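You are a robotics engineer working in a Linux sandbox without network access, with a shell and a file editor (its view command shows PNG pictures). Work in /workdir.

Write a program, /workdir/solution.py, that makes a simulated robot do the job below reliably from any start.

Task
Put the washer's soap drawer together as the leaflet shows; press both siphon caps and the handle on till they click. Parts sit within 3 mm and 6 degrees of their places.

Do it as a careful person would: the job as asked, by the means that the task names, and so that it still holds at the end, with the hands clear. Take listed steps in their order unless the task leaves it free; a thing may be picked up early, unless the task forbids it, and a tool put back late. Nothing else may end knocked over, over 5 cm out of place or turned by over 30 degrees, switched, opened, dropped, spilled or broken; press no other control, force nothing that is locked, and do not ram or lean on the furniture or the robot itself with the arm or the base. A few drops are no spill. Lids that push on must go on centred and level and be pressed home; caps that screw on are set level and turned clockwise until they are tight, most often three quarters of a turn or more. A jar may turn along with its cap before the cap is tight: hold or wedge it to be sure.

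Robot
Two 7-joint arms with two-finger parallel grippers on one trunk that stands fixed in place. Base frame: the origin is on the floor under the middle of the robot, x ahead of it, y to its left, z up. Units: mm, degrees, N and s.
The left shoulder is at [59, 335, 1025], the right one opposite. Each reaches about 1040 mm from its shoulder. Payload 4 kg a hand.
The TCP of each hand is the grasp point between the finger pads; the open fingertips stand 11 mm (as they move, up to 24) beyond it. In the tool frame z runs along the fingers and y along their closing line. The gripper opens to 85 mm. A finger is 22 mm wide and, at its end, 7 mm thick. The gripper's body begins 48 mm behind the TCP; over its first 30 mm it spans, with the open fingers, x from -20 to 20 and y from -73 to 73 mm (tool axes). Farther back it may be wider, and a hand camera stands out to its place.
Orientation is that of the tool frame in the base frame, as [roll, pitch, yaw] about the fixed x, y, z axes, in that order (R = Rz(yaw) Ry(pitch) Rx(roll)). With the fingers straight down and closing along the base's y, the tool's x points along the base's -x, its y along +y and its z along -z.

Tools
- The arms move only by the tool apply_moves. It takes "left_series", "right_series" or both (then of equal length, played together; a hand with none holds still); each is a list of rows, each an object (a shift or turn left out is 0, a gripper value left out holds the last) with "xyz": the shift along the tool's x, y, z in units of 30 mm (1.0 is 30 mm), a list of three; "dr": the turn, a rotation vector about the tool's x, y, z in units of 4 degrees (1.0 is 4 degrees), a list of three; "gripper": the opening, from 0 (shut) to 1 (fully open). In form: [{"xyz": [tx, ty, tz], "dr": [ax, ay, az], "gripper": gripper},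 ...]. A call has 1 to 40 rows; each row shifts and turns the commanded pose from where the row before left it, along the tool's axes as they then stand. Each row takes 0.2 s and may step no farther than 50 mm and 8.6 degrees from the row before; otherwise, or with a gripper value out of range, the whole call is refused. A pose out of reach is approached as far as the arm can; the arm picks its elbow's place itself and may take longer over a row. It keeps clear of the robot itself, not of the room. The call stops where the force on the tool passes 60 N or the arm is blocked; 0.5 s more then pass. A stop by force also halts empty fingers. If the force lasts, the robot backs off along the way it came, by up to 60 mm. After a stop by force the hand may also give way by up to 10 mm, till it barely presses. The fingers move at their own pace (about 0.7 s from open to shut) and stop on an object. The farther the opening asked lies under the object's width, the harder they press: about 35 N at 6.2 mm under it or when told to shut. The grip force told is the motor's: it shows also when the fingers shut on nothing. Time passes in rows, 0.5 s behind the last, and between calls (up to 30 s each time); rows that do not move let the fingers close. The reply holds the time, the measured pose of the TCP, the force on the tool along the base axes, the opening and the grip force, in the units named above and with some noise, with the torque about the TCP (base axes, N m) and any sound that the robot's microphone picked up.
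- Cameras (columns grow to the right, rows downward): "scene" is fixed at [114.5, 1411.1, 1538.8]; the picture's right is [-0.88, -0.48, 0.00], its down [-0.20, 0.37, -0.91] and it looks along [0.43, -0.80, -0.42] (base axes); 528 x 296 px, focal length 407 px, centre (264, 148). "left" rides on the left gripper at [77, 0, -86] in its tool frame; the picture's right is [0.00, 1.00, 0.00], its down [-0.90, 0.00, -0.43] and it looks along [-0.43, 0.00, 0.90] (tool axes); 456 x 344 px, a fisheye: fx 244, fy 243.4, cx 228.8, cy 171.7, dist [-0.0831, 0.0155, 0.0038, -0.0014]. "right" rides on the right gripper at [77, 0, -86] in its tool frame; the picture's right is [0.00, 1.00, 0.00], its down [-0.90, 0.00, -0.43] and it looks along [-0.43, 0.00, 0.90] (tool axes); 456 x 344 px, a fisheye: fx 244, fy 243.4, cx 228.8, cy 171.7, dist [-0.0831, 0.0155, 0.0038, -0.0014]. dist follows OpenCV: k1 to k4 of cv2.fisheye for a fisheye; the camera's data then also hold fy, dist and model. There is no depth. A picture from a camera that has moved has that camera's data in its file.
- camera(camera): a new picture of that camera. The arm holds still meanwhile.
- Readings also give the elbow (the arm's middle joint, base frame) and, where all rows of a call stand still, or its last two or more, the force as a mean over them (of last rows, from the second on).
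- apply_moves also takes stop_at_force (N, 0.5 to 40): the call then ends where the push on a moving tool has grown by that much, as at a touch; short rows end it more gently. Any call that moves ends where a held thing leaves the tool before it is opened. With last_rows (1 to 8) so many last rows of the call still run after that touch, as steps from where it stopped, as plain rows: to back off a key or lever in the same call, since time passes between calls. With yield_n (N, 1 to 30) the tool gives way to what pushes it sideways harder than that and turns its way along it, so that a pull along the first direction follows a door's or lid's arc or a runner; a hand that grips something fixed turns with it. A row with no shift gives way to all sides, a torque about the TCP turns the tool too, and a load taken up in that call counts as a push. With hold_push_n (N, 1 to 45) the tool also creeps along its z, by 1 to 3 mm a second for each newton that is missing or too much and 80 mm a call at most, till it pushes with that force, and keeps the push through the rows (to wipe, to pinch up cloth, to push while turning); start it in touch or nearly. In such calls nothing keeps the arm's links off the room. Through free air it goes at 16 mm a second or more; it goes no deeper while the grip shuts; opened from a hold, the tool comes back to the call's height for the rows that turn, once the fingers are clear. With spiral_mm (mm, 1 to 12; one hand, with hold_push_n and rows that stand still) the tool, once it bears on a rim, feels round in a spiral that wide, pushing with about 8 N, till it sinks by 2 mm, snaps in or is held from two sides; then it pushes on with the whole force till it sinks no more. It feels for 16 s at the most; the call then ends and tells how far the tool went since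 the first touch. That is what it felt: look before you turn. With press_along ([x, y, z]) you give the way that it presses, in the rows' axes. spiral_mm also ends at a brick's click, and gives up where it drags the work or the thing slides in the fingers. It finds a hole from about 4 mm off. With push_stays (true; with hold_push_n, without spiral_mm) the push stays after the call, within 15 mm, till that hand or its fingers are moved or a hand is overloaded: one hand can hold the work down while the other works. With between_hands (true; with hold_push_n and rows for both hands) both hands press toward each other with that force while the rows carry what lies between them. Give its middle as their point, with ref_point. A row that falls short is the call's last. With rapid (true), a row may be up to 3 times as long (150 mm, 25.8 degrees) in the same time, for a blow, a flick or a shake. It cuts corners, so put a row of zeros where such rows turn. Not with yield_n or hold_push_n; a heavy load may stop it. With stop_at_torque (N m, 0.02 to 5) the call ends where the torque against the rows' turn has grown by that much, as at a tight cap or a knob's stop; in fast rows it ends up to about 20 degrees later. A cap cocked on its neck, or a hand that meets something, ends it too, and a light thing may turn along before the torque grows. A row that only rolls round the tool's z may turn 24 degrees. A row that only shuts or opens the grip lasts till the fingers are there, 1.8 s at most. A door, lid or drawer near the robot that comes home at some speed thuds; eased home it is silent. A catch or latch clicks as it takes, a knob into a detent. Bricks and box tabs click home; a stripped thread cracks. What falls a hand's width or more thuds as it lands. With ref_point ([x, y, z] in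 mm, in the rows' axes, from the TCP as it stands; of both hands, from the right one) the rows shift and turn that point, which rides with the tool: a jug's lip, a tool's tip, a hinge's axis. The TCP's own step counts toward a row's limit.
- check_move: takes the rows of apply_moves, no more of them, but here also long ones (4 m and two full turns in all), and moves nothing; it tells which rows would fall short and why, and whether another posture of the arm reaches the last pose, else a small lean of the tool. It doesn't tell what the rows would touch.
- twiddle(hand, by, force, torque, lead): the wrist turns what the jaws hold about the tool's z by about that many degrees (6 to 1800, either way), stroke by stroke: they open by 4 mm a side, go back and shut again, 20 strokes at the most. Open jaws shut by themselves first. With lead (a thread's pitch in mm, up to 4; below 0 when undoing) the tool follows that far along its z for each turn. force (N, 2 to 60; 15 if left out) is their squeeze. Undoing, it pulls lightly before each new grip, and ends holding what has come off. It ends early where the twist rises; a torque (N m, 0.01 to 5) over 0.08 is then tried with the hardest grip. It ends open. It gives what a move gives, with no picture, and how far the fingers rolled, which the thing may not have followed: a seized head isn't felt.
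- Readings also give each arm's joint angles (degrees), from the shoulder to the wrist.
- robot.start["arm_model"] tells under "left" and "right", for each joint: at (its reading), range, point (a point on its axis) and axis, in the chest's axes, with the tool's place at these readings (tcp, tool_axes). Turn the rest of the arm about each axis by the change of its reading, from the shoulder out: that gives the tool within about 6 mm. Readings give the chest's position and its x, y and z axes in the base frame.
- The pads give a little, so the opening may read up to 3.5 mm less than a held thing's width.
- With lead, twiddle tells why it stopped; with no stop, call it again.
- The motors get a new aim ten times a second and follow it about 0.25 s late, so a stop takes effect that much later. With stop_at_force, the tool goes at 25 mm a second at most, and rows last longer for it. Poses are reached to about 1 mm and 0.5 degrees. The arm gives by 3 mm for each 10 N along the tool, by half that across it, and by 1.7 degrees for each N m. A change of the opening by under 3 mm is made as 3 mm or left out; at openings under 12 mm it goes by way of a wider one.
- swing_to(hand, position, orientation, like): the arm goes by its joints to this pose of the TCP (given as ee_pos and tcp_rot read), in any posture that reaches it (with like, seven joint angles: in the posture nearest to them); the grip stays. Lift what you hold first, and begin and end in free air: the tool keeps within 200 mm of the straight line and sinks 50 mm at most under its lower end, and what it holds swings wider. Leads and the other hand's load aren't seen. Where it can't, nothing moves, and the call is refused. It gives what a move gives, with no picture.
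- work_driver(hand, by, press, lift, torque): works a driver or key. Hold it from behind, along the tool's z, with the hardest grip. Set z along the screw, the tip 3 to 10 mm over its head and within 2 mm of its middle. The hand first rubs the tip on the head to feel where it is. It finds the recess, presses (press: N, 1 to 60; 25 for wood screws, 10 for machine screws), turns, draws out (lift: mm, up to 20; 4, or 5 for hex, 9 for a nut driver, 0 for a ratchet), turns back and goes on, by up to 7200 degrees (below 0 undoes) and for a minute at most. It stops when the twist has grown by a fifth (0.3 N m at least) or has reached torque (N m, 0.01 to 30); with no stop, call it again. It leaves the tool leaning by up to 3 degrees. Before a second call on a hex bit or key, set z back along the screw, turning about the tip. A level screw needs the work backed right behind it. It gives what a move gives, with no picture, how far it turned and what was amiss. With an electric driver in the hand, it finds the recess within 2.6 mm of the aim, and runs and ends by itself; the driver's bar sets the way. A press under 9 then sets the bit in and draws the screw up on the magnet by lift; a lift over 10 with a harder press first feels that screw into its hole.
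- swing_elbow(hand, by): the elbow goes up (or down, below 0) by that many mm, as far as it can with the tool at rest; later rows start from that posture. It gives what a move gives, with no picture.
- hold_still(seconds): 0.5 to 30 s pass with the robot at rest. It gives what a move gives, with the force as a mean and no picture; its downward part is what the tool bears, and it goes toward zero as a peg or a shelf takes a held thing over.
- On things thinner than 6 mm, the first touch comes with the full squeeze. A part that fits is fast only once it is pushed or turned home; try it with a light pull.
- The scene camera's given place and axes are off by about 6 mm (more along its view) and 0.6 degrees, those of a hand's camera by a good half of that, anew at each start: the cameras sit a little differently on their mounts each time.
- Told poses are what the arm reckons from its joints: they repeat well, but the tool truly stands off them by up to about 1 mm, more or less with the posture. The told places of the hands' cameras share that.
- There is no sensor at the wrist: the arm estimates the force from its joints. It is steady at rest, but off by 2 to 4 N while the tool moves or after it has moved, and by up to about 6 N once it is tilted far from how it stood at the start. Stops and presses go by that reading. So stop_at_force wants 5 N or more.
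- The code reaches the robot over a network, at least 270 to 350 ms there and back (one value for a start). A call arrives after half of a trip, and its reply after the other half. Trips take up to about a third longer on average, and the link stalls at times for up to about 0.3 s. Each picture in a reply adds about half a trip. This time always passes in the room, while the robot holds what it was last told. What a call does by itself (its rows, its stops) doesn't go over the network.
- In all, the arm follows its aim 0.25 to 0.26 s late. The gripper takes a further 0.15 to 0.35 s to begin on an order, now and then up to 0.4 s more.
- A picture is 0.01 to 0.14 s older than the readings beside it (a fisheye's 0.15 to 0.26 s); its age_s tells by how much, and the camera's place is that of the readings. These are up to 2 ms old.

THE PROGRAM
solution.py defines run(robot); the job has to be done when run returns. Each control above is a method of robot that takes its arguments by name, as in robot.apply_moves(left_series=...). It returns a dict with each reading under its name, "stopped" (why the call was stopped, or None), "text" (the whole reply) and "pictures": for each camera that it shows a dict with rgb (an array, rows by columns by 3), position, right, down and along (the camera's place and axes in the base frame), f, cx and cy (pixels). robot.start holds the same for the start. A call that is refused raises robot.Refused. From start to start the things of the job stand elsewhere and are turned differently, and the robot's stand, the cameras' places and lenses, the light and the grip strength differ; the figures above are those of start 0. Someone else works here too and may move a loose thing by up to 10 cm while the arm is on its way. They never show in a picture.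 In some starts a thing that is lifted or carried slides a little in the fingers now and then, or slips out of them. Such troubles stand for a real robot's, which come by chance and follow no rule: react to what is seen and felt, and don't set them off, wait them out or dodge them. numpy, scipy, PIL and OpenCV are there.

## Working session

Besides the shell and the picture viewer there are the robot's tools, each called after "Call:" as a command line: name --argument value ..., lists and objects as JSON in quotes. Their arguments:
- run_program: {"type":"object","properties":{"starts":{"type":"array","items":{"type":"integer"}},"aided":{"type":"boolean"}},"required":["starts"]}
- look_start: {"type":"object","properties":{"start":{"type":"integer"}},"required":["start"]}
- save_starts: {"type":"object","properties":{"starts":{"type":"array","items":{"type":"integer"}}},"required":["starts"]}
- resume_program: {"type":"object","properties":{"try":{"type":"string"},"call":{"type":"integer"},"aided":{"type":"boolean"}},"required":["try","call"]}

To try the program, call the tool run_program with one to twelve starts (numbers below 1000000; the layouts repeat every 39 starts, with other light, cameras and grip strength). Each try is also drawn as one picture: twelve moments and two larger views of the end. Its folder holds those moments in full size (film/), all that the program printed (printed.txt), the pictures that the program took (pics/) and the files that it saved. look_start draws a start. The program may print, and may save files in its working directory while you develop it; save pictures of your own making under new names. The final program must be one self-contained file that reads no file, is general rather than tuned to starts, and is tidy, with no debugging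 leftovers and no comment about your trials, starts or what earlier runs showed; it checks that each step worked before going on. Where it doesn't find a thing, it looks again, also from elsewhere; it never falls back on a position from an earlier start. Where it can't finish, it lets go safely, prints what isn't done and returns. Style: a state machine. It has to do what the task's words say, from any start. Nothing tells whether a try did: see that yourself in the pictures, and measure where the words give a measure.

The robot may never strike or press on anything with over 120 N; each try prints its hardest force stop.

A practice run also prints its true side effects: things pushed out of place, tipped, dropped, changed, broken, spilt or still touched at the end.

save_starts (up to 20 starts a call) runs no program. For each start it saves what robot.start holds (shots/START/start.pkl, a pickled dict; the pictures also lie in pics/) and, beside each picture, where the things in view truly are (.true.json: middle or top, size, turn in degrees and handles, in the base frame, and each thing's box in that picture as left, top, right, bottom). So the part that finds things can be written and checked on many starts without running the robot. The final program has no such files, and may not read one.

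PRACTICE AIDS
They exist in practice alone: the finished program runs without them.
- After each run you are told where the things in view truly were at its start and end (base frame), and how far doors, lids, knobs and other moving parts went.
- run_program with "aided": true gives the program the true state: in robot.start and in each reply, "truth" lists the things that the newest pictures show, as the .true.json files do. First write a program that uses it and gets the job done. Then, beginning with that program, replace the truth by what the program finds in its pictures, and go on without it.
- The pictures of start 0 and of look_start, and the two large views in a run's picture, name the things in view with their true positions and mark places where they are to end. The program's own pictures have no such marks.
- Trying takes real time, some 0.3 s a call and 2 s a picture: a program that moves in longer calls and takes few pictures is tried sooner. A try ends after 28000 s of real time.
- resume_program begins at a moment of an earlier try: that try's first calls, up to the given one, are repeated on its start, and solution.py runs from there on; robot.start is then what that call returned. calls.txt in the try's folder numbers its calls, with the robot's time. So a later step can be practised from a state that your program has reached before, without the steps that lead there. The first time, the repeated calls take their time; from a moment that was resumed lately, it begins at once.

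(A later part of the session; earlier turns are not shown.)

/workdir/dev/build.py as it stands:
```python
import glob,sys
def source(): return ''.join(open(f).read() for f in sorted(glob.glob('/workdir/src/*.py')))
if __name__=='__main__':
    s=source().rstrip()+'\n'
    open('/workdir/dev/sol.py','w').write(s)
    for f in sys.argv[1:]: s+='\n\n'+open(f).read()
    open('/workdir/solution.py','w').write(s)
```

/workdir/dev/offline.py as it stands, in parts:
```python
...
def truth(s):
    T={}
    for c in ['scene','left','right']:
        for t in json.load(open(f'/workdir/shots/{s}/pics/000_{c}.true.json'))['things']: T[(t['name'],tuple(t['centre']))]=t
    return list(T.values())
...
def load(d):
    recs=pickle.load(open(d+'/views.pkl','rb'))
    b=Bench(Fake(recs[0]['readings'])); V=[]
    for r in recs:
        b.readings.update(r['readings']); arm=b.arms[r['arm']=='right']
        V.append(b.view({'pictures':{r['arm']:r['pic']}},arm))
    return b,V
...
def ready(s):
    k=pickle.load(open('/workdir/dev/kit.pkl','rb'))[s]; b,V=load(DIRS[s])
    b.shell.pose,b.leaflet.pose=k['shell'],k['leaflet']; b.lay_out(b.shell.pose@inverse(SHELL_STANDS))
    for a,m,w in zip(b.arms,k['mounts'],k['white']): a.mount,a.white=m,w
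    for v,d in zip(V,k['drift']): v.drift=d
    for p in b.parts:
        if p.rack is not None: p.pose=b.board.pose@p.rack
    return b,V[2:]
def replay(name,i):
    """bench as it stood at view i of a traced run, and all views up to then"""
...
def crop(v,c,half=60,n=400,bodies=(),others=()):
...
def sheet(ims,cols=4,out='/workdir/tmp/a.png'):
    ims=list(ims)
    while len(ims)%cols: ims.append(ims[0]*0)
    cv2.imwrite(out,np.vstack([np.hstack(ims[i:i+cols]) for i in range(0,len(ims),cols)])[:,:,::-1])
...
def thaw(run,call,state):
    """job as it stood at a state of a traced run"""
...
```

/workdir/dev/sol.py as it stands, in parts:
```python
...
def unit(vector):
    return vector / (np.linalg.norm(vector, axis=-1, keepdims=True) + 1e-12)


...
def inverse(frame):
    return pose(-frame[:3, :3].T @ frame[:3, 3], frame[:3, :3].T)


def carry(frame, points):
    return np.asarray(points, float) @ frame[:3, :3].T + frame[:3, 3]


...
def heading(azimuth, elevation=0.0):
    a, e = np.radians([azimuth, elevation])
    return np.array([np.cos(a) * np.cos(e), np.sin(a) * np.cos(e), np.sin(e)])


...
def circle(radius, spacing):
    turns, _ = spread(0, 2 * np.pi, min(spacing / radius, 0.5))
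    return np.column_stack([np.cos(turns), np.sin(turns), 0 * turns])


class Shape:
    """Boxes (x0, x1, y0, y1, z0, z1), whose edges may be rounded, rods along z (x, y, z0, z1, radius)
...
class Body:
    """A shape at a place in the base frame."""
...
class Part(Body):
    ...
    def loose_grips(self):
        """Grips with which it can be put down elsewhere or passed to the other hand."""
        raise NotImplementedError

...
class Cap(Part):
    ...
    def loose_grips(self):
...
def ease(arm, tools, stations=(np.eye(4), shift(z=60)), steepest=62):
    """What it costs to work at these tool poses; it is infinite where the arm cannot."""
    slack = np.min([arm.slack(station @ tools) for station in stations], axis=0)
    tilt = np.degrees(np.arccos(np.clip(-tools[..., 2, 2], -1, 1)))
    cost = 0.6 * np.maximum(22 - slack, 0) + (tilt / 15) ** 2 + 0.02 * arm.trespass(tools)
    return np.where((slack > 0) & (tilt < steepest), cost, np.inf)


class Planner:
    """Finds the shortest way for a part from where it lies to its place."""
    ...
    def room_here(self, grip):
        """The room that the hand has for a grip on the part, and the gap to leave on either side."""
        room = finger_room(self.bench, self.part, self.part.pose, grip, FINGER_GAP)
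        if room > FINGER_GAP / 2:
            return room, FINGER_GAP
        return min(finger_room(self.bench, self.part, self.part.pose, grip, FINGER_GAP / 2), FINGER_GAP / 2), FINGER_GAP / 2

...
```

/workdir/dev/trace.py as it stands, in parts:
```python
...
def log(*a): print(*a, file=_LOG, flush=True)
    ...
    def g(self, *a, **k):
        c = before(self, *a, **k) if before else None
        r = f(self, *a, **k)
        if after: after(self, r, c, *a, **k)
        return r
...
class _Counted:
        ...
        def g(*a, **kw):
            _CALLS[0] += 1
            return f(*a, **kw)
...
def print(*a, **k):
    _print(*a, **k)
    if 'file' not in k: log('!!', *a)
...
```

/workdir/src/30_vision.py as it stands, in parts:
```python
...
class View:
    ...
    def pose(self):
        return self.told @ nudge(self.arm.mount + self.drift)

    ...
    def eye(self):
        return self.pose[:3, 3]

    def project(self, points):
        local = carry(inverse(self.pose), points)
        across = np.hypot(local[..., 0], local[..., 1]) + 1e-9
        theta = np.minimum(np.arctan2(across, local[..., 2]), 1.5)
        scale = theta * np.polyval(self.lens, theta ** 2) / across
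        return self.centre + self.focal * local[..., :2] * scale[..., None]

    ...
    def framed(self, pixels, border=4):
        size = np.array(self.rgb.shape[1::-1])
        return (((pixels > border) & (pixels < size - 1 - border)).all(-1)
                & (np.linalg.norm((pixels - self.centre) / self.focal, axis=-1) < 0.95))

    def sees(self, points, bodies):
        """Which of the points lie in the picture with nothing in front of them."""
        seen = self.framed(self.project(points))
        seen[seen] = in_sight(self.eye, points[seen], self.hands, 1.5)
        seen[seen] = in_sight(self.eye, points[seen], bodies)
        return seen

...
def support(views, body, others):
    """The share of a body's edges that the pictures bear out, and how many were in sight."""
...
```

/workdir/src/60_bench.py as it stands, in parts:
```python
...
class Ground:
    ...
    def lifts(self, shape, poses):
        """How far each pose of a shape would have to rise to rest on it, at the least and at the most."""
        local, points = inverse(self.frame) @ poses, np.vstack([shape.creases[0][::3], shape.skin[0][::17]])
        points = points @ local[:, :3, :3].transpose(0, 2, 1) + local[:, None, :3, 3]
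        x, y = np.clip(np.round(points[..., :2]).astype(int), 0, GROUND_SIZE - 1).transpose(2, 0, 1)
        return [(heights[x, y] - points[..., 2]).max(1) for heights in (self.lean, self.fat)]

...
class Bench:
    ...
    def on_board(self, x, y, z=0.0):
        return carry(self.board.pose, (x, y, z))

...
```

```bash
cd /workdir/runs; f() { sed -n "$2p" $1/log.txt | sed 's/head pan, tilt: \[[^]]*\]\( | \)\?//; s/\.0\([],]\)/\1/g; s/the force on the tool changed by as much as was asked.*/FORCE/; s/{.stop_at_force.: \([0-9]*\)}/s\1/' | cut -c1-230; }; grep -n "^!!" 043_start59/log.txt | head -3;  f 043_start59 60,110 | grep -v "== \(choose_part\|size_up\|choose_grip\|recover\)"; tail -22 043_start59/log.txt | cut -c1-250
```

```text
95:!! set_down: the siphon cap left the fingers
115:!! take_stock: the siphon cap is nowhere to be seen
129:!! take_stock: the siphon cap is nowhere to be seen
== done [siphon cap] t=300 cpu=94 views=22 call=105
== find [siphon cap] t=300 cpu=94 views=22 call=105
  spot siphon cap True [7.3, -337.2, 11] [0, 1, -0.01] [0.94] [-1.1, -0.6, -0.8] [22, 23]
  bore 22 0.0
  bore 23 1.0
  plan right shift w 22.0 tilts [19, 19] slack [31, 27] room [8, 8] to [-110, -184, 11]
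== reach [siphon cap] t=326 cpu=110 views=24 call=113
  reach [0.96] [0, -0, 0.1, 0, -0.2, 0] [-1.2, -0.6, -0.8]
== take [siphon cap] t=346 cpu=111 views=25 call=117
   call r 7 s10 F [-1, -1, 2] open 31.9 0.2  
   call r 3  F [-1, -1, 2] open 21.6 35.2  
   call r 7 s11 F [1, -1, -0] open 21.6 34.5  
== set_down [siphon cap] t=355 cpu=111 views=25 call=121
   call r 3  F [0, -1, 0] open 21.6 34.9  
   call r 3  F [1, 1, 0] open 21.6 35.0  
   call r 9 s7 F [-2, 0, 6] open 21.6 35.0  
== find [siphon cap] t=379 cpu=111 views=25 call=130
  spot siphon cap True [-99.7, -199.8, 11] [-0, 1, -0.01] [0.92] [0, -1.1, -0.8] [25, 26]
  bore 25 0.0
  bore 26 1.0
  plan right shift w 22.0 tilts [46, 45] slack [23, 3] room [8, 8] to [-100, -250, -0]
== reach [siphon cap] t=391 cpu=122 views=27 call=136
  reach [0.88] [0.3, -0.3, -0.4, -0.3, 0.5, -0] [-0.6, -1, -0.6]
== take [siphon cap] t=412 cpu=123 views=28 call=140
   call r 7 s10 F [-2, -1, 1] open 31.9 0.0  
   call r 3  F [-2, -1, 1] open 20.4 34.9  
   call r 7 s11 F [-1, 0, -0] open 20.4 34.9  
== set_down [siphon cap] t=422 cpu=123 views=28 call=144
   call r 33  F [0, -0, -0] open 0.0 26.5  stopped in row 14 (right hand): the held thing left the tool; the commanded pose is now the measured one
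!! set_down: the siphon cap left the fingers
   call r 3  F [-1, -0, -1] open 0.0 26.9  heard: thud, thud, thud, thud
== find [siphon cap] t=430 cpu=123 views=28 call=148
  spot siphon cap False [-110.6, -226.5, 18.4]  [0] [-131.9, -256.8, -7.4] [28, 29]
== look_round [siphon cap] t=444 cpu=126 views=30 call=154
  spot siphon cap False None  [0]  [28, 29, 30, 31]
== search [siphon cap] t=470 cpu=130 views=33 call=163
== take_stock [siphon cap] t=550 cpu=145 views=43 call=196
  spot front panel True [50, 300.8, 40.3] [0, 0, -1] [0.94] [0, 0.4, -0.6] [33, 34, 35, 36]
  spot long divider True [-100.4, -20, 35.1] [-0, -0, -1] [0.83] [-0.5, -0.4, -0.7] [33, 34, 35, 36]
  spot softener cover True [-91.8, 209.9, 12.9] [0, -0.01, -1] [0.81] [-0.8, 0.5, -0.9] [33, 34, 35, 36]
  spot short divider True [85, -210.6, 34.1] [-0, 0, -1] [0.92] [-0.2, -1.1, -0.7] [33, 34, 35, 36]
  spot short divider True [-15, -289.5, 33.6] [0, 0, -1] [0.94] [-0.3, 0.1, -1.1] [33, 34, 35, 36]
== search [siphon cap] t=1415 cpu=434 views=113 call=463
== take_stock [siphon cap] t=1538 cpu=448 views=123 call=504
  spot front panel True [50.3, 300.7, 40.5] [0.0, 0.0, -1.0] [0.91] [0.4, 0.2, -0.3] [113, 114, 115, 116]
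  spot long divider True [-100.3, -20.5, 35.1] [0.0, -0.01, -1.0] [0.83] [-0.5, -0.8, -0.7] [113, 114, 115, 116]
  spot softener cover True [-91.6, 210.0, 13.0] [0.02, -0.03, -1.0] [0.8] [-0.6, 0.7, -0.9] [113, 114, 115, 116]
  spot short divider True [84.8, -209.3, 33.7] [0.0, -0.01, -1.0] [0.85] [-0.5, 0.2, -1.1] [113, 114, 115, 116]
  spot short divider True [-15.6, -289.9, 33.9] [-0.0, -0.0, -1.0] [0.87] [-0.9, -0.3, -0.9] [113, 114, 115, 116]
  spot gel flap True [84.6, -289.5, 33.6] [-0.0, -0.0, -1.0] [0.92] [-0.7, 0.0, -1.2] [113, 114, 115, 116]
  spot sieve True [-14.9, -210.9, 34.6] [-0.0, 0.01, -1.0] [0.8] [-0.2, -1.3, -0.2] [113, 114, 115, 116]
  spot handle True [29.7, 187.2, 7.9] [-0.01, -1.0, 0.03] [0.82] [0.7, -0.2, -1.0] [113, 114, 115, 116]
  spot siphon cap True [277.2, 395.6, 1.0] [0.13, 0.99, 0.0] [0.45, 0.49, 0.0, 0.0, 0.0, 0.49, 0.49, 0.47] [256.3, 364.9, -24.9] [113, 114, 115, 116]
== choose_part [siphon cap] t=1538 cpu=460 views=123 call=504
== find [siphon cap] t=1538 cpu=460 views=123 call=504
   call l 23  F [-0.0, 2.0, 3.0] open 85.0 0.1  stopped in row 21 (left hand): the force on the tool passed its limit at 63 N (the readings are from after the stop); the commanded pose is now the measured one
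   short left [59.4, 6.6] goal [710.0, 477.0, 824.0] [0.0, -0.21, -0.98] model [690.0, 3.0, 78.0, 137.0] q [-27.0, 61.0, -27.0, 42.0, 10.0, 76.0, 132.0] elbow [385.0, 500.0, 1231.0]
!! find: the left hand did not get to its place (stopped in row 21 (left hand): the force on the tool passed its limit at 63 N (the readings are from after the stop); the commanded pose is now the measured one)
== recover [siphon cap] t=1566 cpu=461 views=123 call=506
== choose_part [siphon cap] t=1566 cpu=461 views=123 call=506
== finish [siphon cap] t=1566 cpu=461 views=123 call=506
   call l 19  F [3.0, 1.0, -2.0] open 85.0 0.1  stops so far: 1, the hardest at 63 N
   call l 3  F [2.0, 0.0, -1.0] open 85.0 0.1  stops so far: 1, the hardest at 63 N
!! Not done: siphon cap, long divider, short divider, short divider, sieve, gel flap, softener cover, front panel, handle
```

View /workdir/runs/043_start59/film.png

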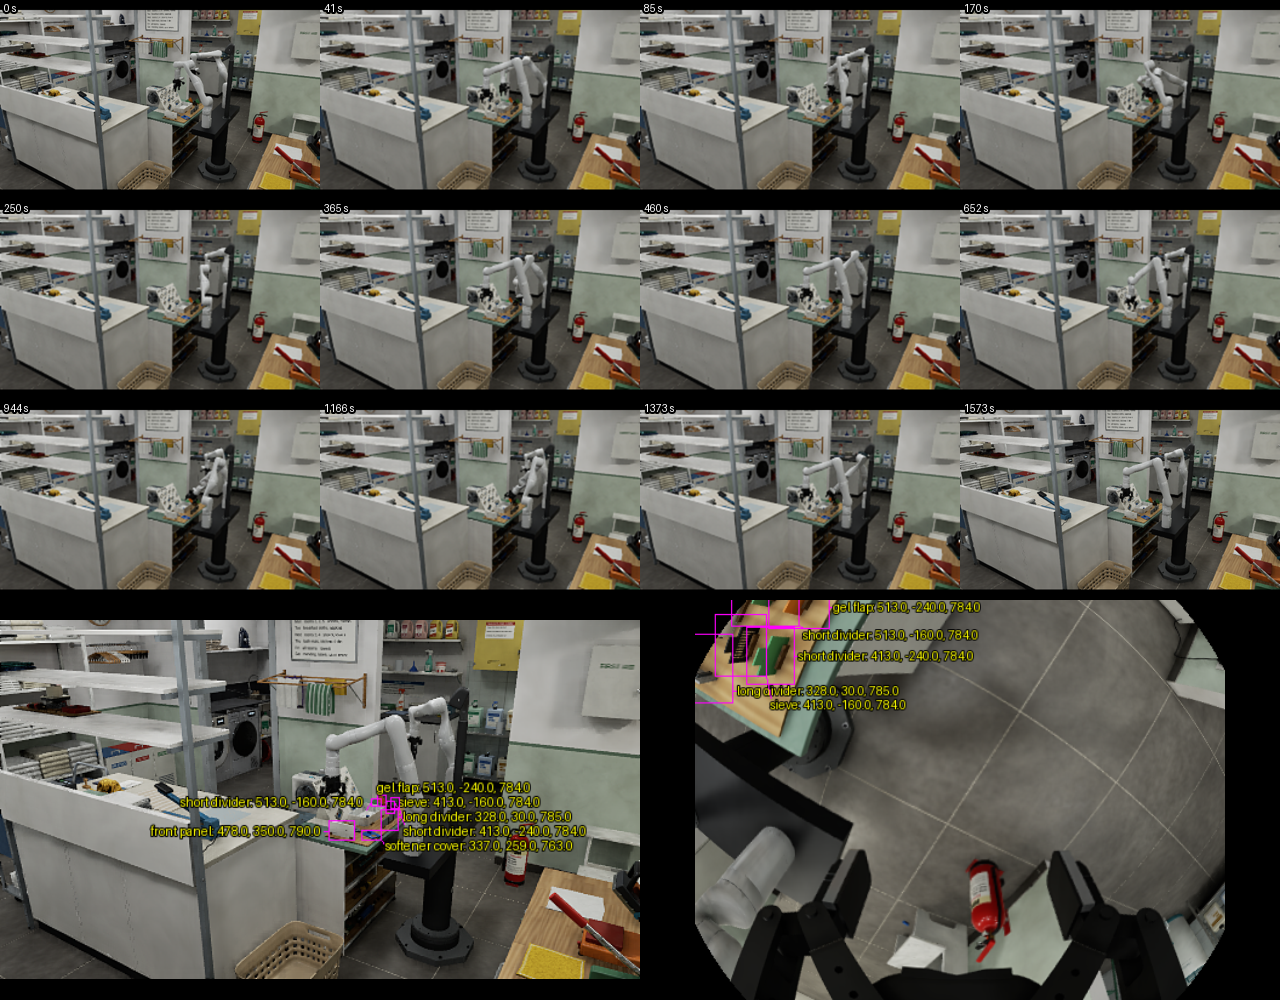

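```bash
cd /workdir/dev; export OMP_NUM_THREADS=1 OPENBLAS_NUM_THREADS=1; cat > /tmp/t.py <<'EOF'
import sys; sys.path.insert(0,'/workdir/dev')
from offline import *
b,V=replay('043_start59',122)
ims=[np.ascontiguousarray(v.rgb.astype(np.uint8)) for v in V[113:123]]
for im,v in zip(ims,V[113:123]):
    for x in (160,200,240,280,320,360):
        for y in np.arange(-385,386,10):
            u=v.project(b.on_board(x,y,-10))
            if v.framed(u[None])[0]: cv2.circle(im,tuple(int(k) for k in u),1,(255,0,255) if x!=240 else (255,255,0),-1)
sheet([ims[i] for i in (0,1,4,5,6,9)],3)
EOF
python3 /tmp/t.py
```

```text
(no output)
```

View /workdir/tmp/a.png

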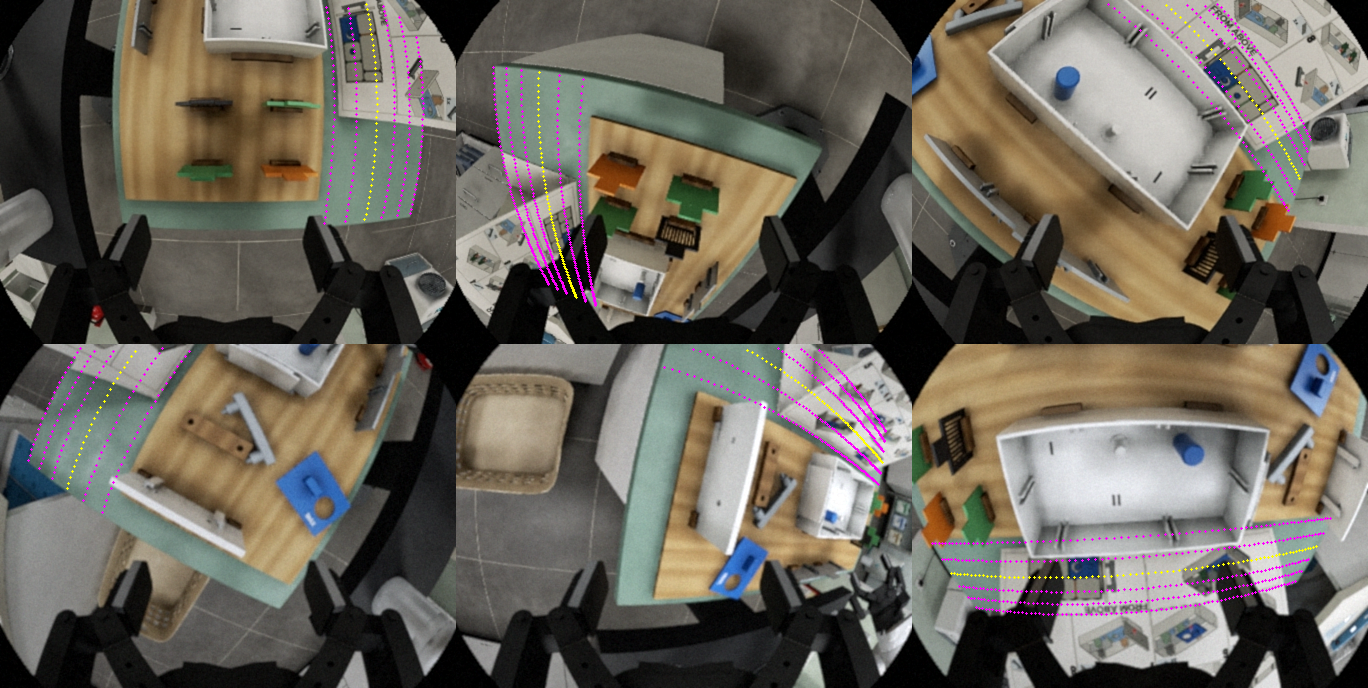

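```bash
cd /workdir/dev; export OMP_NUM_THREADS=1 OPENBLAS_NUM_THREADS=1; cat > /tmp/t.py <<'EOF'
import sys; sys.path.insert(0,'/workdir/dev')
from offline import *
ims=[]
for s in (20,19,1,5):
    p=pickle.load(open(f'/workdir/shots/{s}/start.pkl','rb'))['pictures']['scene']
    im=cv2.resize(np.asarray(p['rgb'],np.uint8),None,fx=2.5,fy=2.5,interpolation=cv2.INTER_CUBIC)
    B=[t for t in truth(s) if 'board' in t['name']][0]['centre']
    def pr(P):
        d=np.asarray(P,float)-p['position']; return ((np.array([d@p['right'],d@p['down']])/(d@p['along'])*p['f']+(p['cx'],p['cy']))*2.5).astype(int)
    for z,c in ((0,(255,0,255)),(920,(255,255,0))):
        for x in range(0,1300,100):
            for y in (430,530,630):
                u=pr((B[0]+x,B[1]+y,z)); cv2.circle(im,tuple(map(int,u)),2 if y!=530 else 3,c,-1)
    print(s,B,p['position'])
    ims.append(im[100:,100:900])
sheet(ims,2)
EOF
ls ../shots; python3 /tmp/t.py
```

```text
0
1
10
11
12
13
14
15
16
17
18
19
2
20
21
22
23
24
25
26
27
28
3
4
5
6
7
8
9
20 [428.0, 50.0, 752.0] [-158.  1299.5 1207.8]
19 [578.0, -100.0, 752.0] [  41.2 1094.3 1673.6]
1 [628.0, -50.0, 752.0] [  25.4    0.2 1498.3]
5 [478.0, 50.0, 752.0] [  15.2   -0.5 1485.9]
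```

View /workdir/tmp/a.png

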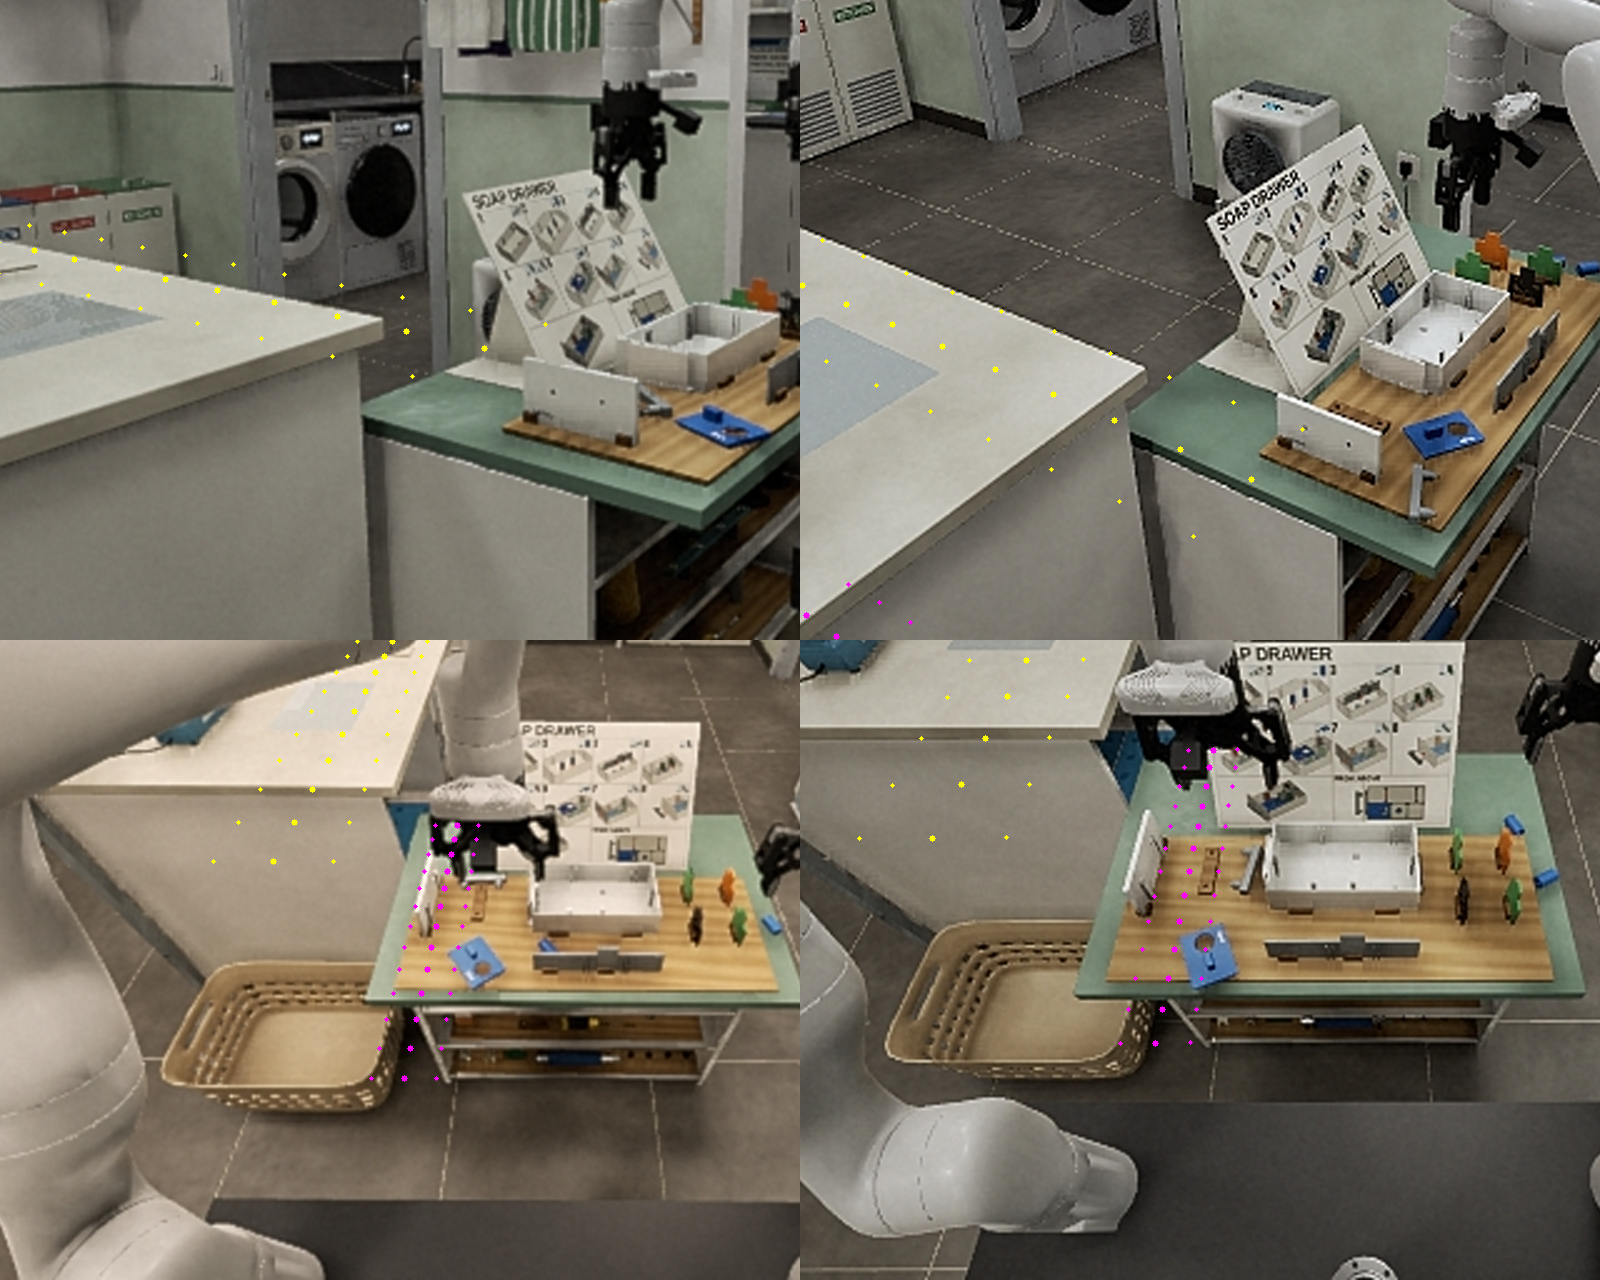

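```bash
cd /workdir/dev; export OMP_NUM_THREADS=1 OPENBLAS_NUM_THREADS=1; cat > /tmp/t.py <<'EOF'
import sys; sys.path.insert(0,'/workdir/dev')
from offline import *
A=0;r=0;L=[]
for s,u in ((20,(193.2,168)),(19,(178.4,187.6)),(1,(199.2,99.2)),(5,(161.2,74.8))):
    p=pickle.load(open(f'/workdir/shots/{s}/start.pkl','rb'))['pictures']['scene']
    B=np.array([t for t in truth(s) if 'board' in t['name']][0]['centre']); B[2]=750
    d=unit(np.array(p['along'])+(u[0]-p['cx'])/p['f']*np.array(p['right'])+(u[1]-p['cy'])/p['f']*np.array(p['down'])); o=np.array(p['position'])-B
    M=np.eye(3)-np.outer(d,d); A=A+M; r=r+M@o; L.append((M,o))
x=np.linalg.solve(A,r); print(x,[np.linalg.norm(M@(x-o)).round(1) for M,o in L])
EOF
python3 /tmp/t.py; cat > /tmp/t.py <<'EOF'
import sys; sys.path.insert(0,'/workdir/dev')
from offline import *
import re
d='/workdir/runs/043_start58/log.txt'
print(''.join(l[:200]+('\n' if len(l)>200 else '') for l in open(d).read().split('!! aim')[1].splitlines(True)[:22]))
EOF
python3 /tmp/t.py
```

```text
[277.93969815 388.35156595 123.07900656] [np.float64(3.2), np.float64(5.6), np.float64(6.6), np.float64(3.6)]
: the gel flap left the fingers
== recover [gel flap] t=761 cpu=169 views=58 call=301
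== choose_part [gel flap] t=765 cpu=169 views=58 call=303
== find [gel flap] t=765 cpu=169 views=58 call=303
  spot gel flap False [87.7, -175.3, 35.4]  [0.0] [54.6, 10.4, 33.6] [58]
== look_round [gel flap] t=770 cpu=170 views=59 call=306
  spot gel flap True [33.0, -185.1, 2.6] [0.01, 1.0, -0.01] [0.0, 0.0, 0.88, 0.88, 0.88, 0.88, 0.23, 0.41] [-0.1, 0.7, 0.8] [58, 59, 60, 61]
== choose_part [gel flap] t=796 cpu=183 views=62 call=316
== find [gel flap] t=796 cpu=183 views=62 call=316
  spot gel flap True [32.8, -185.0, 2.6] [0.02, 1.0, 0.01] [0.82] [-0.3, 0.8, 0.9] [62, 63]
== size_up [gel flap] t=822 cpu=187 views=64 call=323
== choose_grip [gel flap] t=822 cpu=187 views=64 call=323
!! choose_grip: there is no way to take the gel flap
== recover [gel flap] t=822 cpu=193 views=64 call=323
== choose_part [gel flap] t=822 cpu=193 views=64 call=323
== find [gel flap] t=822 cpu=193 views=64 call=323
  spot gel flap True [32.8, -184.8, 2.7] [0.02, 1.0, 0.02] [0.87] [-0.3, 1.0, 1.0] [64, 65]
== size_up [gel flap] t=845 cpu=196 views=66 call=329
== choose_grip [gel flap] t=845 cpu=196 views=66 call=329
!! choose_grip: there is no way to take the gel flap
== recover [gel flap] t=845 cpu=202 views=66 call=329
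== choose_part [gel flap] t=845 cpu=202 views=66 call=329
```

```bash
cd /workdir/dev; export OMP_NUM_THREADS=1 OPENBLAS_NUM_THREADS=1; cat > /tmp/t.py <<'EOF'
import sys; sys.path.insert(0,'/workdir/dev')
from offline import *
b,V=replay('043_start58',63)
job=thaw('043_start58',323,'choose_grip'); b=job.bench; p=job.part
sheet([crop(v,p.middle,90,500,[p,b.racks]) for v in V[62:64]],2)
print(b.board.pose[:3,3], carry(inverse(b.board.pose),p.middle), np.round(p.pose[:3,:3],2))
P=Planner(b,p)
G=p.loose_grips()
R=[(round(P.room_here(g)[0],1),g.width,[round(float(ease(a,(p.pose@g.hold)[None])[0]),1) for a in b.arms]) for g in G]
print(sorted(R,key=lambda r:-r[0])[:8])
ground=b.ground(p); lengths=np.arange(5,120,5)
for az in range(0,360,15):
    way=heading(az); places=np.array([pose(way*l)@p.pose for l in lengths])
    print(az, int(np.cumprod(ground.lifts(p.shape,places)[0]<1.5).sum()*5), end='; ')
EOF
python3 /tmp/t.py
```

```text
[ 578.2673051  -100.13776483  750.23752778] [  32.7606807  -184.98777902    2.61884757] [[ 0.19  0.   -0.98]
 [ 0.98 -0.02  0.19]
 [-0.02 -1.   -0.01]]
[(np.float64(0.7), 48, [inf, 0.2]), (np.float64(0.7), 48, [inf, 0.2]), (0.0, 4, [inf, inf]), (0.0, 4, [inf, inf]), (0.0, 4, [inf, inf]), (0.0, 4, [inf, inf]), (0.0, 4, [inf, inf]), (0.0, 4, [inf, inf])]
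0 0; 15 0; 30 0; 45 5; 60 5; 75 5; 90 5; 105 5; 120 10; 135 10; 150 10; 165 10; 180 10; 195 5; 210 10; 225 10; 240 10; 255 10; 270 10; 285 5; 300 5; 315 0; 330 0; 345 0; 
```

View /workdir/tmp/a.png

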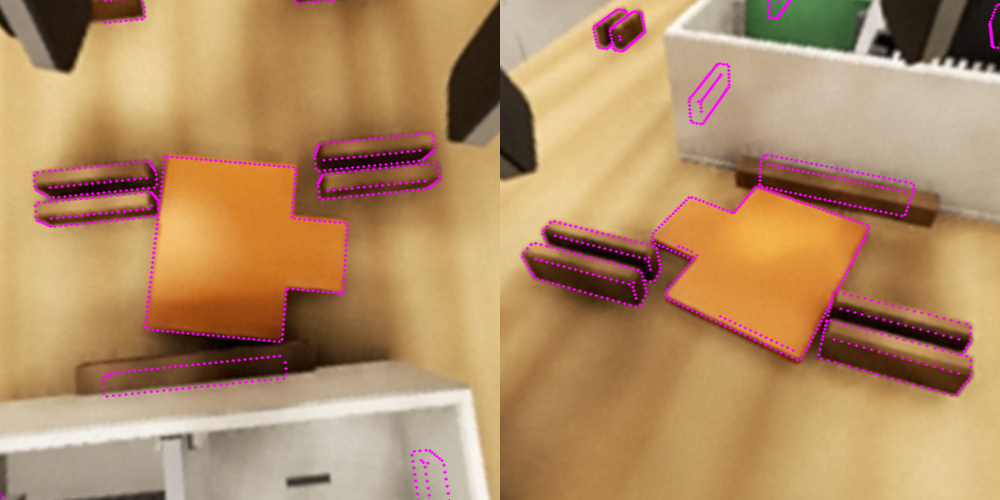

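```bash
cd /workdir/dev; cat t_rand.py; cat ../tmp/h0 | tail -12; sed -n 1,125p ../src/20_shapes.py
```

```text
from t_syn import *
kind,n,seed=sys.argv[1],int(sys.argv[2]),int(sys.argv[3]); R=np.random.default_rng(seed)
for i in range(n):
    s=int(R.choice([1,4,7,9,12,13,18,20,22,23,24,25]))
    b=bench_for(s); k=dict(gap=1,cap=1,long=2,plate=3,flap=6,cover=7,panel=8,handle=9,inshell=5)[kind]; p=b.parts[k]
    for q in b.parts[:k]: q.pose=q.place
    g=b.ground(p)
    while True:
        x,y=(R.uniform(-85,-30),R.uniform(-130,100)) if kind=='gap' else (R.uniform(70,110),R.uniform(-100,60)) if kind=='inshell' else (R.uniform(-130,130),R.uniform(-330,330))
        yaw=R.uniform(0,360) if kind!='inshell' else R.choice([0,180]); rest=p.rests[R.integers(len(p.rests))] if kind not in('gap','cap') else p.rests[0]
        if kind=='cover' and R.random()<.6: rest=turn(Y,180+R.choice([-25,18]))
        P=g.settle(p.shape,[pose(b.on_board(x,y))@turn(Z,yaw)@rest@pose(-p.shape.middle)])[0]
        h=carry(P,p.shape.hull)
        if h[:,2].min()<(755 if kind=='inshell' else 751) and clearance(h[h[:,2]>754.5] if kind=='inshell' else h,b.things(p,b.board,b.table))>0.2: break
    p.pose=P
    print(s,int(x),int(y),int(yaw),show(b,p),flush=True)
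022_start26 12 True [ 78. 215.  17.] [0.7 1.3 0.3] [0.0, 0.78, 0.78, 0.5, 0.47, 0.74, 0.74] 11
022_start3 12 True [-99. 344.   7.] [-1.3 -1.1  2.7] [0.0, 0.86, 0.87, 0.47, 0.46, 0.46, 0.58] 6
036_start1 12 True [109. 210.   9.] [-0.2  0.4 -1. ] [0.0, 0.81, 0.55, 0.48, 0.81, 0.53, 0.48] 19
036_start11 12 True [ 18. 171.   8.] [-0.4  0.8 -0.2] [0.0, 0.86, 0.86, 0.86, 0.55, 0.56, 0.52] 20
036_start15 12 True [-76. 315.   8.] [ 0.4  0.4 -0.4] [0.0, 0.71, 0.55, 0.73, 0.73, 0.58, 0.49] 11
036_start18 12 True [-61.  22.   8.] [-0.8 -0.7 -0.3] [0.0, 0.82, 0.82, 0.54, 0.54, 0.54, 0.53] 48
036_start5 12 True [ 63. 149.   8.] [-0.6  0.3 -0.5] [0.0, 0.79, 0.78, 0.79, 0.55, 0.55, 0.55] 107
036_start5 113 True [ 63. 149.   8.] [ 0.6  0.1 -0.5] [0.0, 0.76, 0.55, 0.74, 0.51, 0.57, 0.56] 77
036_start5 128 True [ 63. 149.   8.] [ 0.2 -0.1 -0.5] [0.0, 0.81, 0.81, 0.81, 0.57, 0.56, 0.61] 96
036_start5 138 True [ 63. 149.   8.] [-0.3 -9.8  9.8] [0.0, 0.65, 0.66, 0.59, 0.67, 0.67, 0.54, 0.64, 0.63, 0.67, 0.66, 0.45, 0.38] 81
036_start5 88 True [ 63. 149.   8.] [ 0.6 -0.5  0.5] [0.0, 0.64, 0.51, 0.6, 0.65, 0.62, 0.56, 0.63, 0.68, 0.66, 0.64, 0.47, 0.45] 101
036_start8 12 True [-40. 249.   9.] [ 0.1  1.  -0.5] [0.0, 0.83, 0.56, 0.83, 0.34, 0.61, 0.4] 46
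# ------------------------------------------------------------------ shapes

def spread(low, high, spacing):
    count = max(1, int(round((high - low) / spacing)))
    return low + (np.arange(count) + 0.5) * (high - low) / count, (high - low) / count


def circle(radius, spacing):
    turns, _ = spread(0, 2 * np.pi, min(spacing / radius, 0.5))
    return np.column_stack([np.cos(turns), np.sin(turns), 0 * turns])


class Shape:
    """Boxes (x0, x1, y0, y1, z0, z1), whose edges may be rounded, rods along z (x, y, z0, z1, radius)
    and the mouths of holes (middle, outward normal, radius)."""

    def __init__(self, boxes=(), rods=(), holes=(), spacing=3.0, rounding=0.0):
        self.boxes = np.sort(np.array(boxes, float).reshape(-1, 3, 2), axis=2)
        self.rods, self.holes, self.spacing, self.rounding = list(rods), list(holes), spacing, rounding
        spans = list(self.boxes) + [[(x - r, x + r), (y - r, y + r), (a, b)] for x, y, a, b, r in rods]
        self.low, self.high = np.min(spans, axis=(0, 2)), np.max(spans, axis=(0, 2))
        self.middle, self.size = (self.low + self.high) / 2, np.linalg.norm(self.high - self.low)
        self.round = not len(self.boxes)

    def distance(self, points):
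        """Signed distance of points from the surface."""
        best = np.full(len(points), np.inf)
        overs = [np.maximum(box[:, 0] - points, points - box[:, 1]) for box in self.boxes]
        overs += [np.column_stack([np.hypot(points[:, 0] - x, points[:, 1] - y) - r,
                                   np.maximum(a - points[:, 2], points[:, 2] - b)])
                  for x, y, a, b, r in self.rods]
        for over in overs:
            best = np.minimum(best, np.linalg.norm(np.maximum(over, 0), axis=1) + np.minimum(over.max(1), 0))
        return best

    def entry(self, eye, rays, grown=0.0):
        """How far each ray from the eye runs before it enters the shape."""
        def slabs(low, high, reciprocal):
            first, second = (low - grown - eye) * reciprocal, (high + grown - eye) * reciprocal
            return np.minimum(first, second), np.maximum(first, second)

        result = np.full(len(rays), np.inf)
        reciprocal = 1 / np.where(np.abs(rays) < 1e-9, 1e-9, rays)
        near, far = slabs(self.low, self.high, reciprocal)
        close = np.flatnonzero((near.max(1) < far.min(1)) & (far.min(1) > 0))
        rays, reciprocal, best = rays[close], reciprocal[close], result[close]
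        spans = []
        for box in self.boxes:
            near, far = slabs(box[:, 0] + 0.45 * self.rounding, box[:, 1] - 0.45 * self.rounding, reciprocal)
            spans.append((near.max(1), far.min(1)))
        for x, y, a, b, r in self.rods:
            near, far = slabs(np.full(3, a), np.full(3, b), reciprocal)
            start, square = eye[:2] - (x, y), (rays[:, :2] ** 2).sum(1) + 1e-12
            mid = -(rays[:, :2] @ start) / square
            half = np.sqrt(np.maximum(mid ** 2 - (start @ start - (r + grown) ** 2) / square, 0))
            spans.append((np.maximum(near[:, 2], mid - half), np.minimum(far[:, 2], mid + half)))
        for near, far in spans:
            best = np.where((near < far) & (near > 0), np.minimum(best, near), best)
        result[close] = best
        return result

    @cached_property
    def skin(self):
        """Points on the surface, and their normals scaled by the area each stands for."""
        points, normals = [], []
        for box, axis, side in itertools.product(self.boxes, range(3), (0, 1)):
            lines = [([box[k, side]], 1.0) if k == axis else spread(*box[k], self.spacing) for k in range(3)]
            points.append(np.array(list(itertools.product(*[line for line, _ in lines]))))
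            area = np.prod([step for _, step in lines])
            normals.append(np.tile(np.eye(3)[axis] * (2 * side - 1) * area, (len(points[-1]), 1)))
        for x, y, a, b, r in self.rods:
            heights, step = spread(a, b, self.spacing)
            ring = circle(r, self.spacing)
            points += [ring * r + (x, y, z) for z in heights]
            normals += [ring * 2 * np.pi * r / len(ring) * step] * len(heights)
            radii, step = spread(0, r, self.spacing)
            for radius, (z, sign) in itertools.product(radii, ((a, -1), (b, 1))):
                ring = circle(radius, self.spacing)
                points.append(ring * radius + (x, y, z))
                normals.append(np.tile(Z * sign * 2 * np.pi * radius / len(ring) * step, (len(ring), 1)))
        points, normals = np.vstack(points), np.vstack(normals)
        keep = self.distance(points + 0.1 * unit(normals)) > 0.05
        return points[keep], normals[keep]

    @cached_property
    def creases(self):
        """Points on the outer edges, with the normals of the faces that meet there and the edge's radius."""
        found = []
        for box, axis, i, j in itertools.product(self.boxes, range(3), (0, 1), (0, 1)):
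            a, b = (axis + 1) % 3, (axis + 2) % 3
            line, _ = spread(*box[axis] + (self.rounding, -self.rounding), self.spacing * 0.7)
            points = np.zeros((len(line), 3))
            points[:, axis], points[:, a], points[:, b] = line, box[a, i], box[b, j]
            found.append(np.broadcast_arrays(points, np.eye(3)[a] * (2 * i - 1), np.eye(3)[b] * (2 * j - 1), self.rounding))
        for x, y, a, b, r in self.rods:
            ring = circle(r, self.spacing * 0.5)
            found += [np.broadcast_arrays(ring * r + (x, y, z), ring, Z * sign, 0) for z, sign in ((a, -1), (b, 1))]
        points, first, second, radii = (np.vstack(column) for column in zip(*found))
        keep = np.all([self.distance(points + 0.2 * side) > 0.05
                       for side in (first + second, first - second, second - first)], axis=0)
        found = [(points[keep], first[keep], second[keep], radii[keep])]
        for middle, normal, r in self.holes:
            ring = circle(r, self.spacing * 0.5) @ frame_of(middle, normal, (1, 2, 3))[:3, :3].T
            found.append(np.broadcast_arrays(ring * r + middle, -ring, np.asarray(normal, float), 0))
        return [np.vstack(column) for column in zip(*found)]

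    @cached_property
    def hull(self):
        """Points that stand for the shape when it is kept clear of other things."""
        return np.vstack([self.skin[0], self.creases[0]])

    def edges(self, eye):
        """Edge points that face the eye, their directions, and which lie on the outline."""
        points, first, second, radii = self.creases
        facing = [((eye - points) * normal).sum(1) > 0 for normal in (first, second)]
        keep, outline, ways = facing[0] | facing[1], facing[0] ^ facing[1], np.cross(first, second)
        grazed = unit(np.cross(ways, eye - points)) * np.where(facing[0], 1, -1)[:, None]
        points = points + radii * (np.where(outline[:, None], grazed, unit(first + second)) - first - second)
        found = [(points[keep], ways[keep], outline[keep])]
        for x, y, a, b, r in self.rods:
            toward = np.r_[eye[:2] - (x, y), 0]
            share = min(r / (np.linalg.norm(toward) + 1e-9), 1.0)
            heights, _ = spread(a, b, self.spacing * 0.5)
            for sign in (-1, 1):
                normal = unit(toward) * share + np.cross(Z, unit(toward)) * sign * np.sqrt(1 - share ** 2)
```

```bash
cd /workdir/dev; pkill -f t_handle; export OMP_NUM_THREADS=1 OPENBLAS_NUM_THREADS=1; cat > /tmp/t.py <<'EOF'
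import sys; sys.path.insert(0,'/workdir/dev')
from offline import *
b,V=replay('043_start58',75)
c=b.on_board(55,-146,5); vs=[v for v in V[59:76] if v.sees(c[None]+[0,-8,4],[b.shell])[0]]
print(len(vs))
def sc(box): return support(vs,Body(Shape([box]),b.board.pose),[b.shell,b.parts[6]])
box=[15,95,-150,-144,0,10]
for it in range(2):
  for k in (2,5,3,0,1):
    r=[(round(sc(box[:k]+[box[k]+d]+box[k+1:])[0],2),box[k]+d) for d in np.arange(-4,4.1,0.5) if box[3]+d*(k==3)-box[2]-d*(k==2)>1]
    box[k]=float(max(r)[1])
  print(box,sc(box))
B=Body(Shape([box]),b.board.pose)
sheet([crop(v,c,70,400,[B],[b.shell]) for v in vs[:6]],3)
EOF
python3 /tmp/t.py
```

```text
17
[16.0, 95.0, -150.5, -143.5, 0, 12.5] (np.float64(0.6284275321768327), 1787)
[15.5, 95.0, -150.5, -143.5, 0, 12.0] (np.float64(0.6499162479061976), 1791)
```

View /workdir/tmp/a.png

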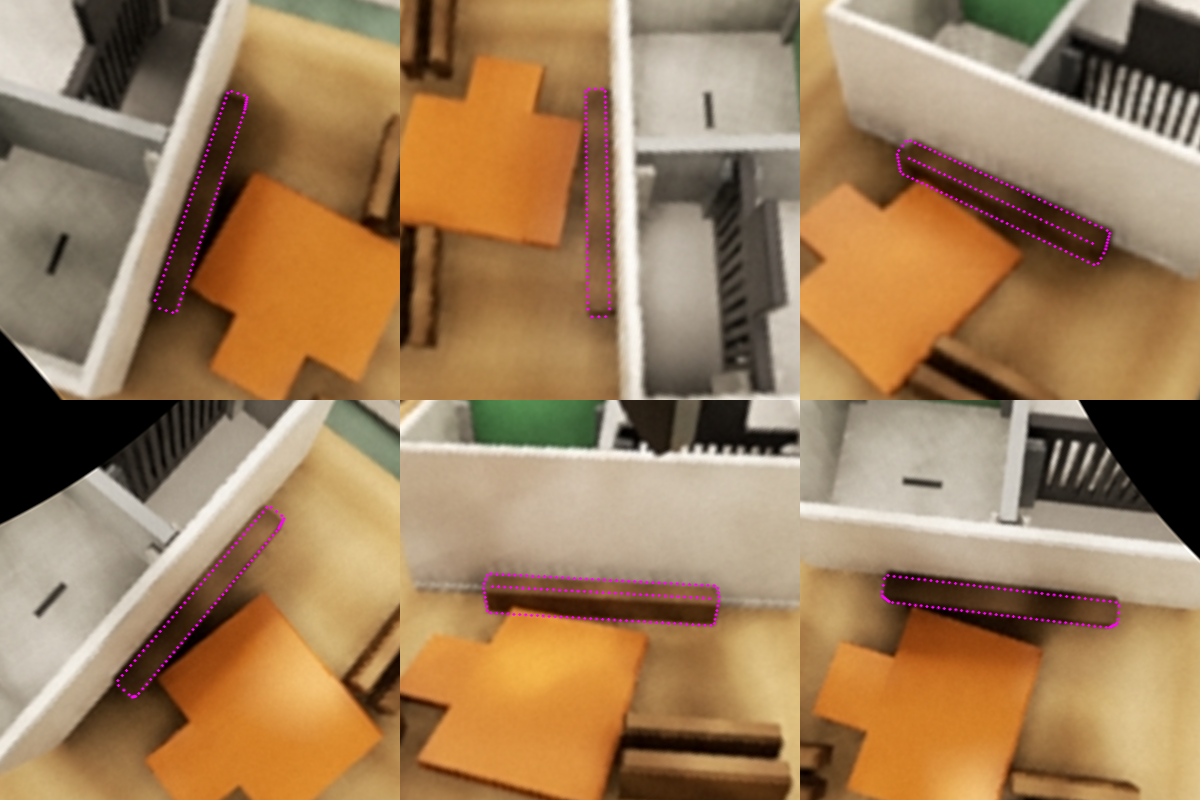

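```bash
cd /workdir/dev; export OMP_NUM_THREADS=1 OPENBLAS_NUM_THREADS=1; sed -n 125,150p ../src/20_shapes.py; cat > /tmp/t.py <<'EOF'
import sys; sys.path.insert(0,'/workdir/dev')
from offline import *
b,V=replay('043_start58',75)
ims=[]
for box in ([-21.5,-15.5,-110,-70,0,12],[-21.5,-15.5,30,70,0,12],[125.5,131.5,-110,-70,0,12],[125.5,131.5,30,70,0,12]):
    c=b.on_board(np.mean(box[:2]),np.mean(box[2:4]),12); vs=[v for v in V[2:76] if v.sees(c[None],[b.shell])[0] and np.linalg.norm(v.eye-c)<260][:25]
    def sc(box): return support(vs,Body(Shape([box]),b.board.pose),[b.shell])
    for it in range(2):
      for k in (0,1,2,3,5):
        r=[(round(sc(box[:k]+[box[k]+d]+box[k+1:])[0],3),box[k]+d) for d in np.arange(-3,3.1,0.5) if box[1]+d*(k==1)-box[0]-d*(k==0)>3]
        box[k]=float(max(r)[1])
    print(len(vs),box,sc(box))
    B=Body(Shape([box]),b.board.pose)
    ims+=[crop(v,c,45,300,[B],[b.shell]) for v in (vs*4)[:4]]
sheet(ims,4)
EOF
python3 /tmp/t.py
```

```text
                normal = unit(toward) * share + np.cross(Z, unit(toward)) * sign * np.sqrt(1 - share ** 2)
                line = normal * r + (x, y, 0) + heights[:, None] * Z
                line = line[self.distance(line + 0.2 * normal) > 0.05]
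                found.append((line, np.tile(Z, (len(line), 1)), np.ones(len(line), bool)))
        return [np.concatenate(column) for column in zip(*found)]


class Lines:
    """Straight edges (x0, x1, y0, y1, z0, z1) that hide nothing."""

    def __init__(self, spans):
        ends = np.array(spans, float).reshape(-1, 1, 3, 2)
        self.points = (ends[..., 0] + (ends[..., 1] - ends[..., 0]) * np.linspace(0.15, 0.85, 12)[:, None]).reshape(-1, 3)
        self.ways = unit(ends[:, 0, :, 1] - ends[:, 0, :, 0]).repeat(12, axis=0)

    def entry(self, eye, rays, grown=0.0):
        return np.full(len(rays), np.inf)

    def edges(self, eye):
        return self.points, self.ways, np.ones(len(self.points), bool)


class Body:
    """A shape at a place in the base frame."""

    def __init__(self, shape, place, colour=None):
3 [-23.5, -13.0, -110.0, -70.5, 0, 9.5] (np.float64(0.9469026548672567), 113)
5 [-24.0, -16.5, 30.0, 69.5, 0, 10.5] (np.float64(0.9613095238095238), 336)
5 [126.0, 134.0, -109.0, -70.5, 0, 12.0] (np.float64(0.9136363636363637), 220)
2 [123.5, 134.0, 31.0, 70.5, 0, 11.0] (np.float64(0.9714285714285714), 70)
```

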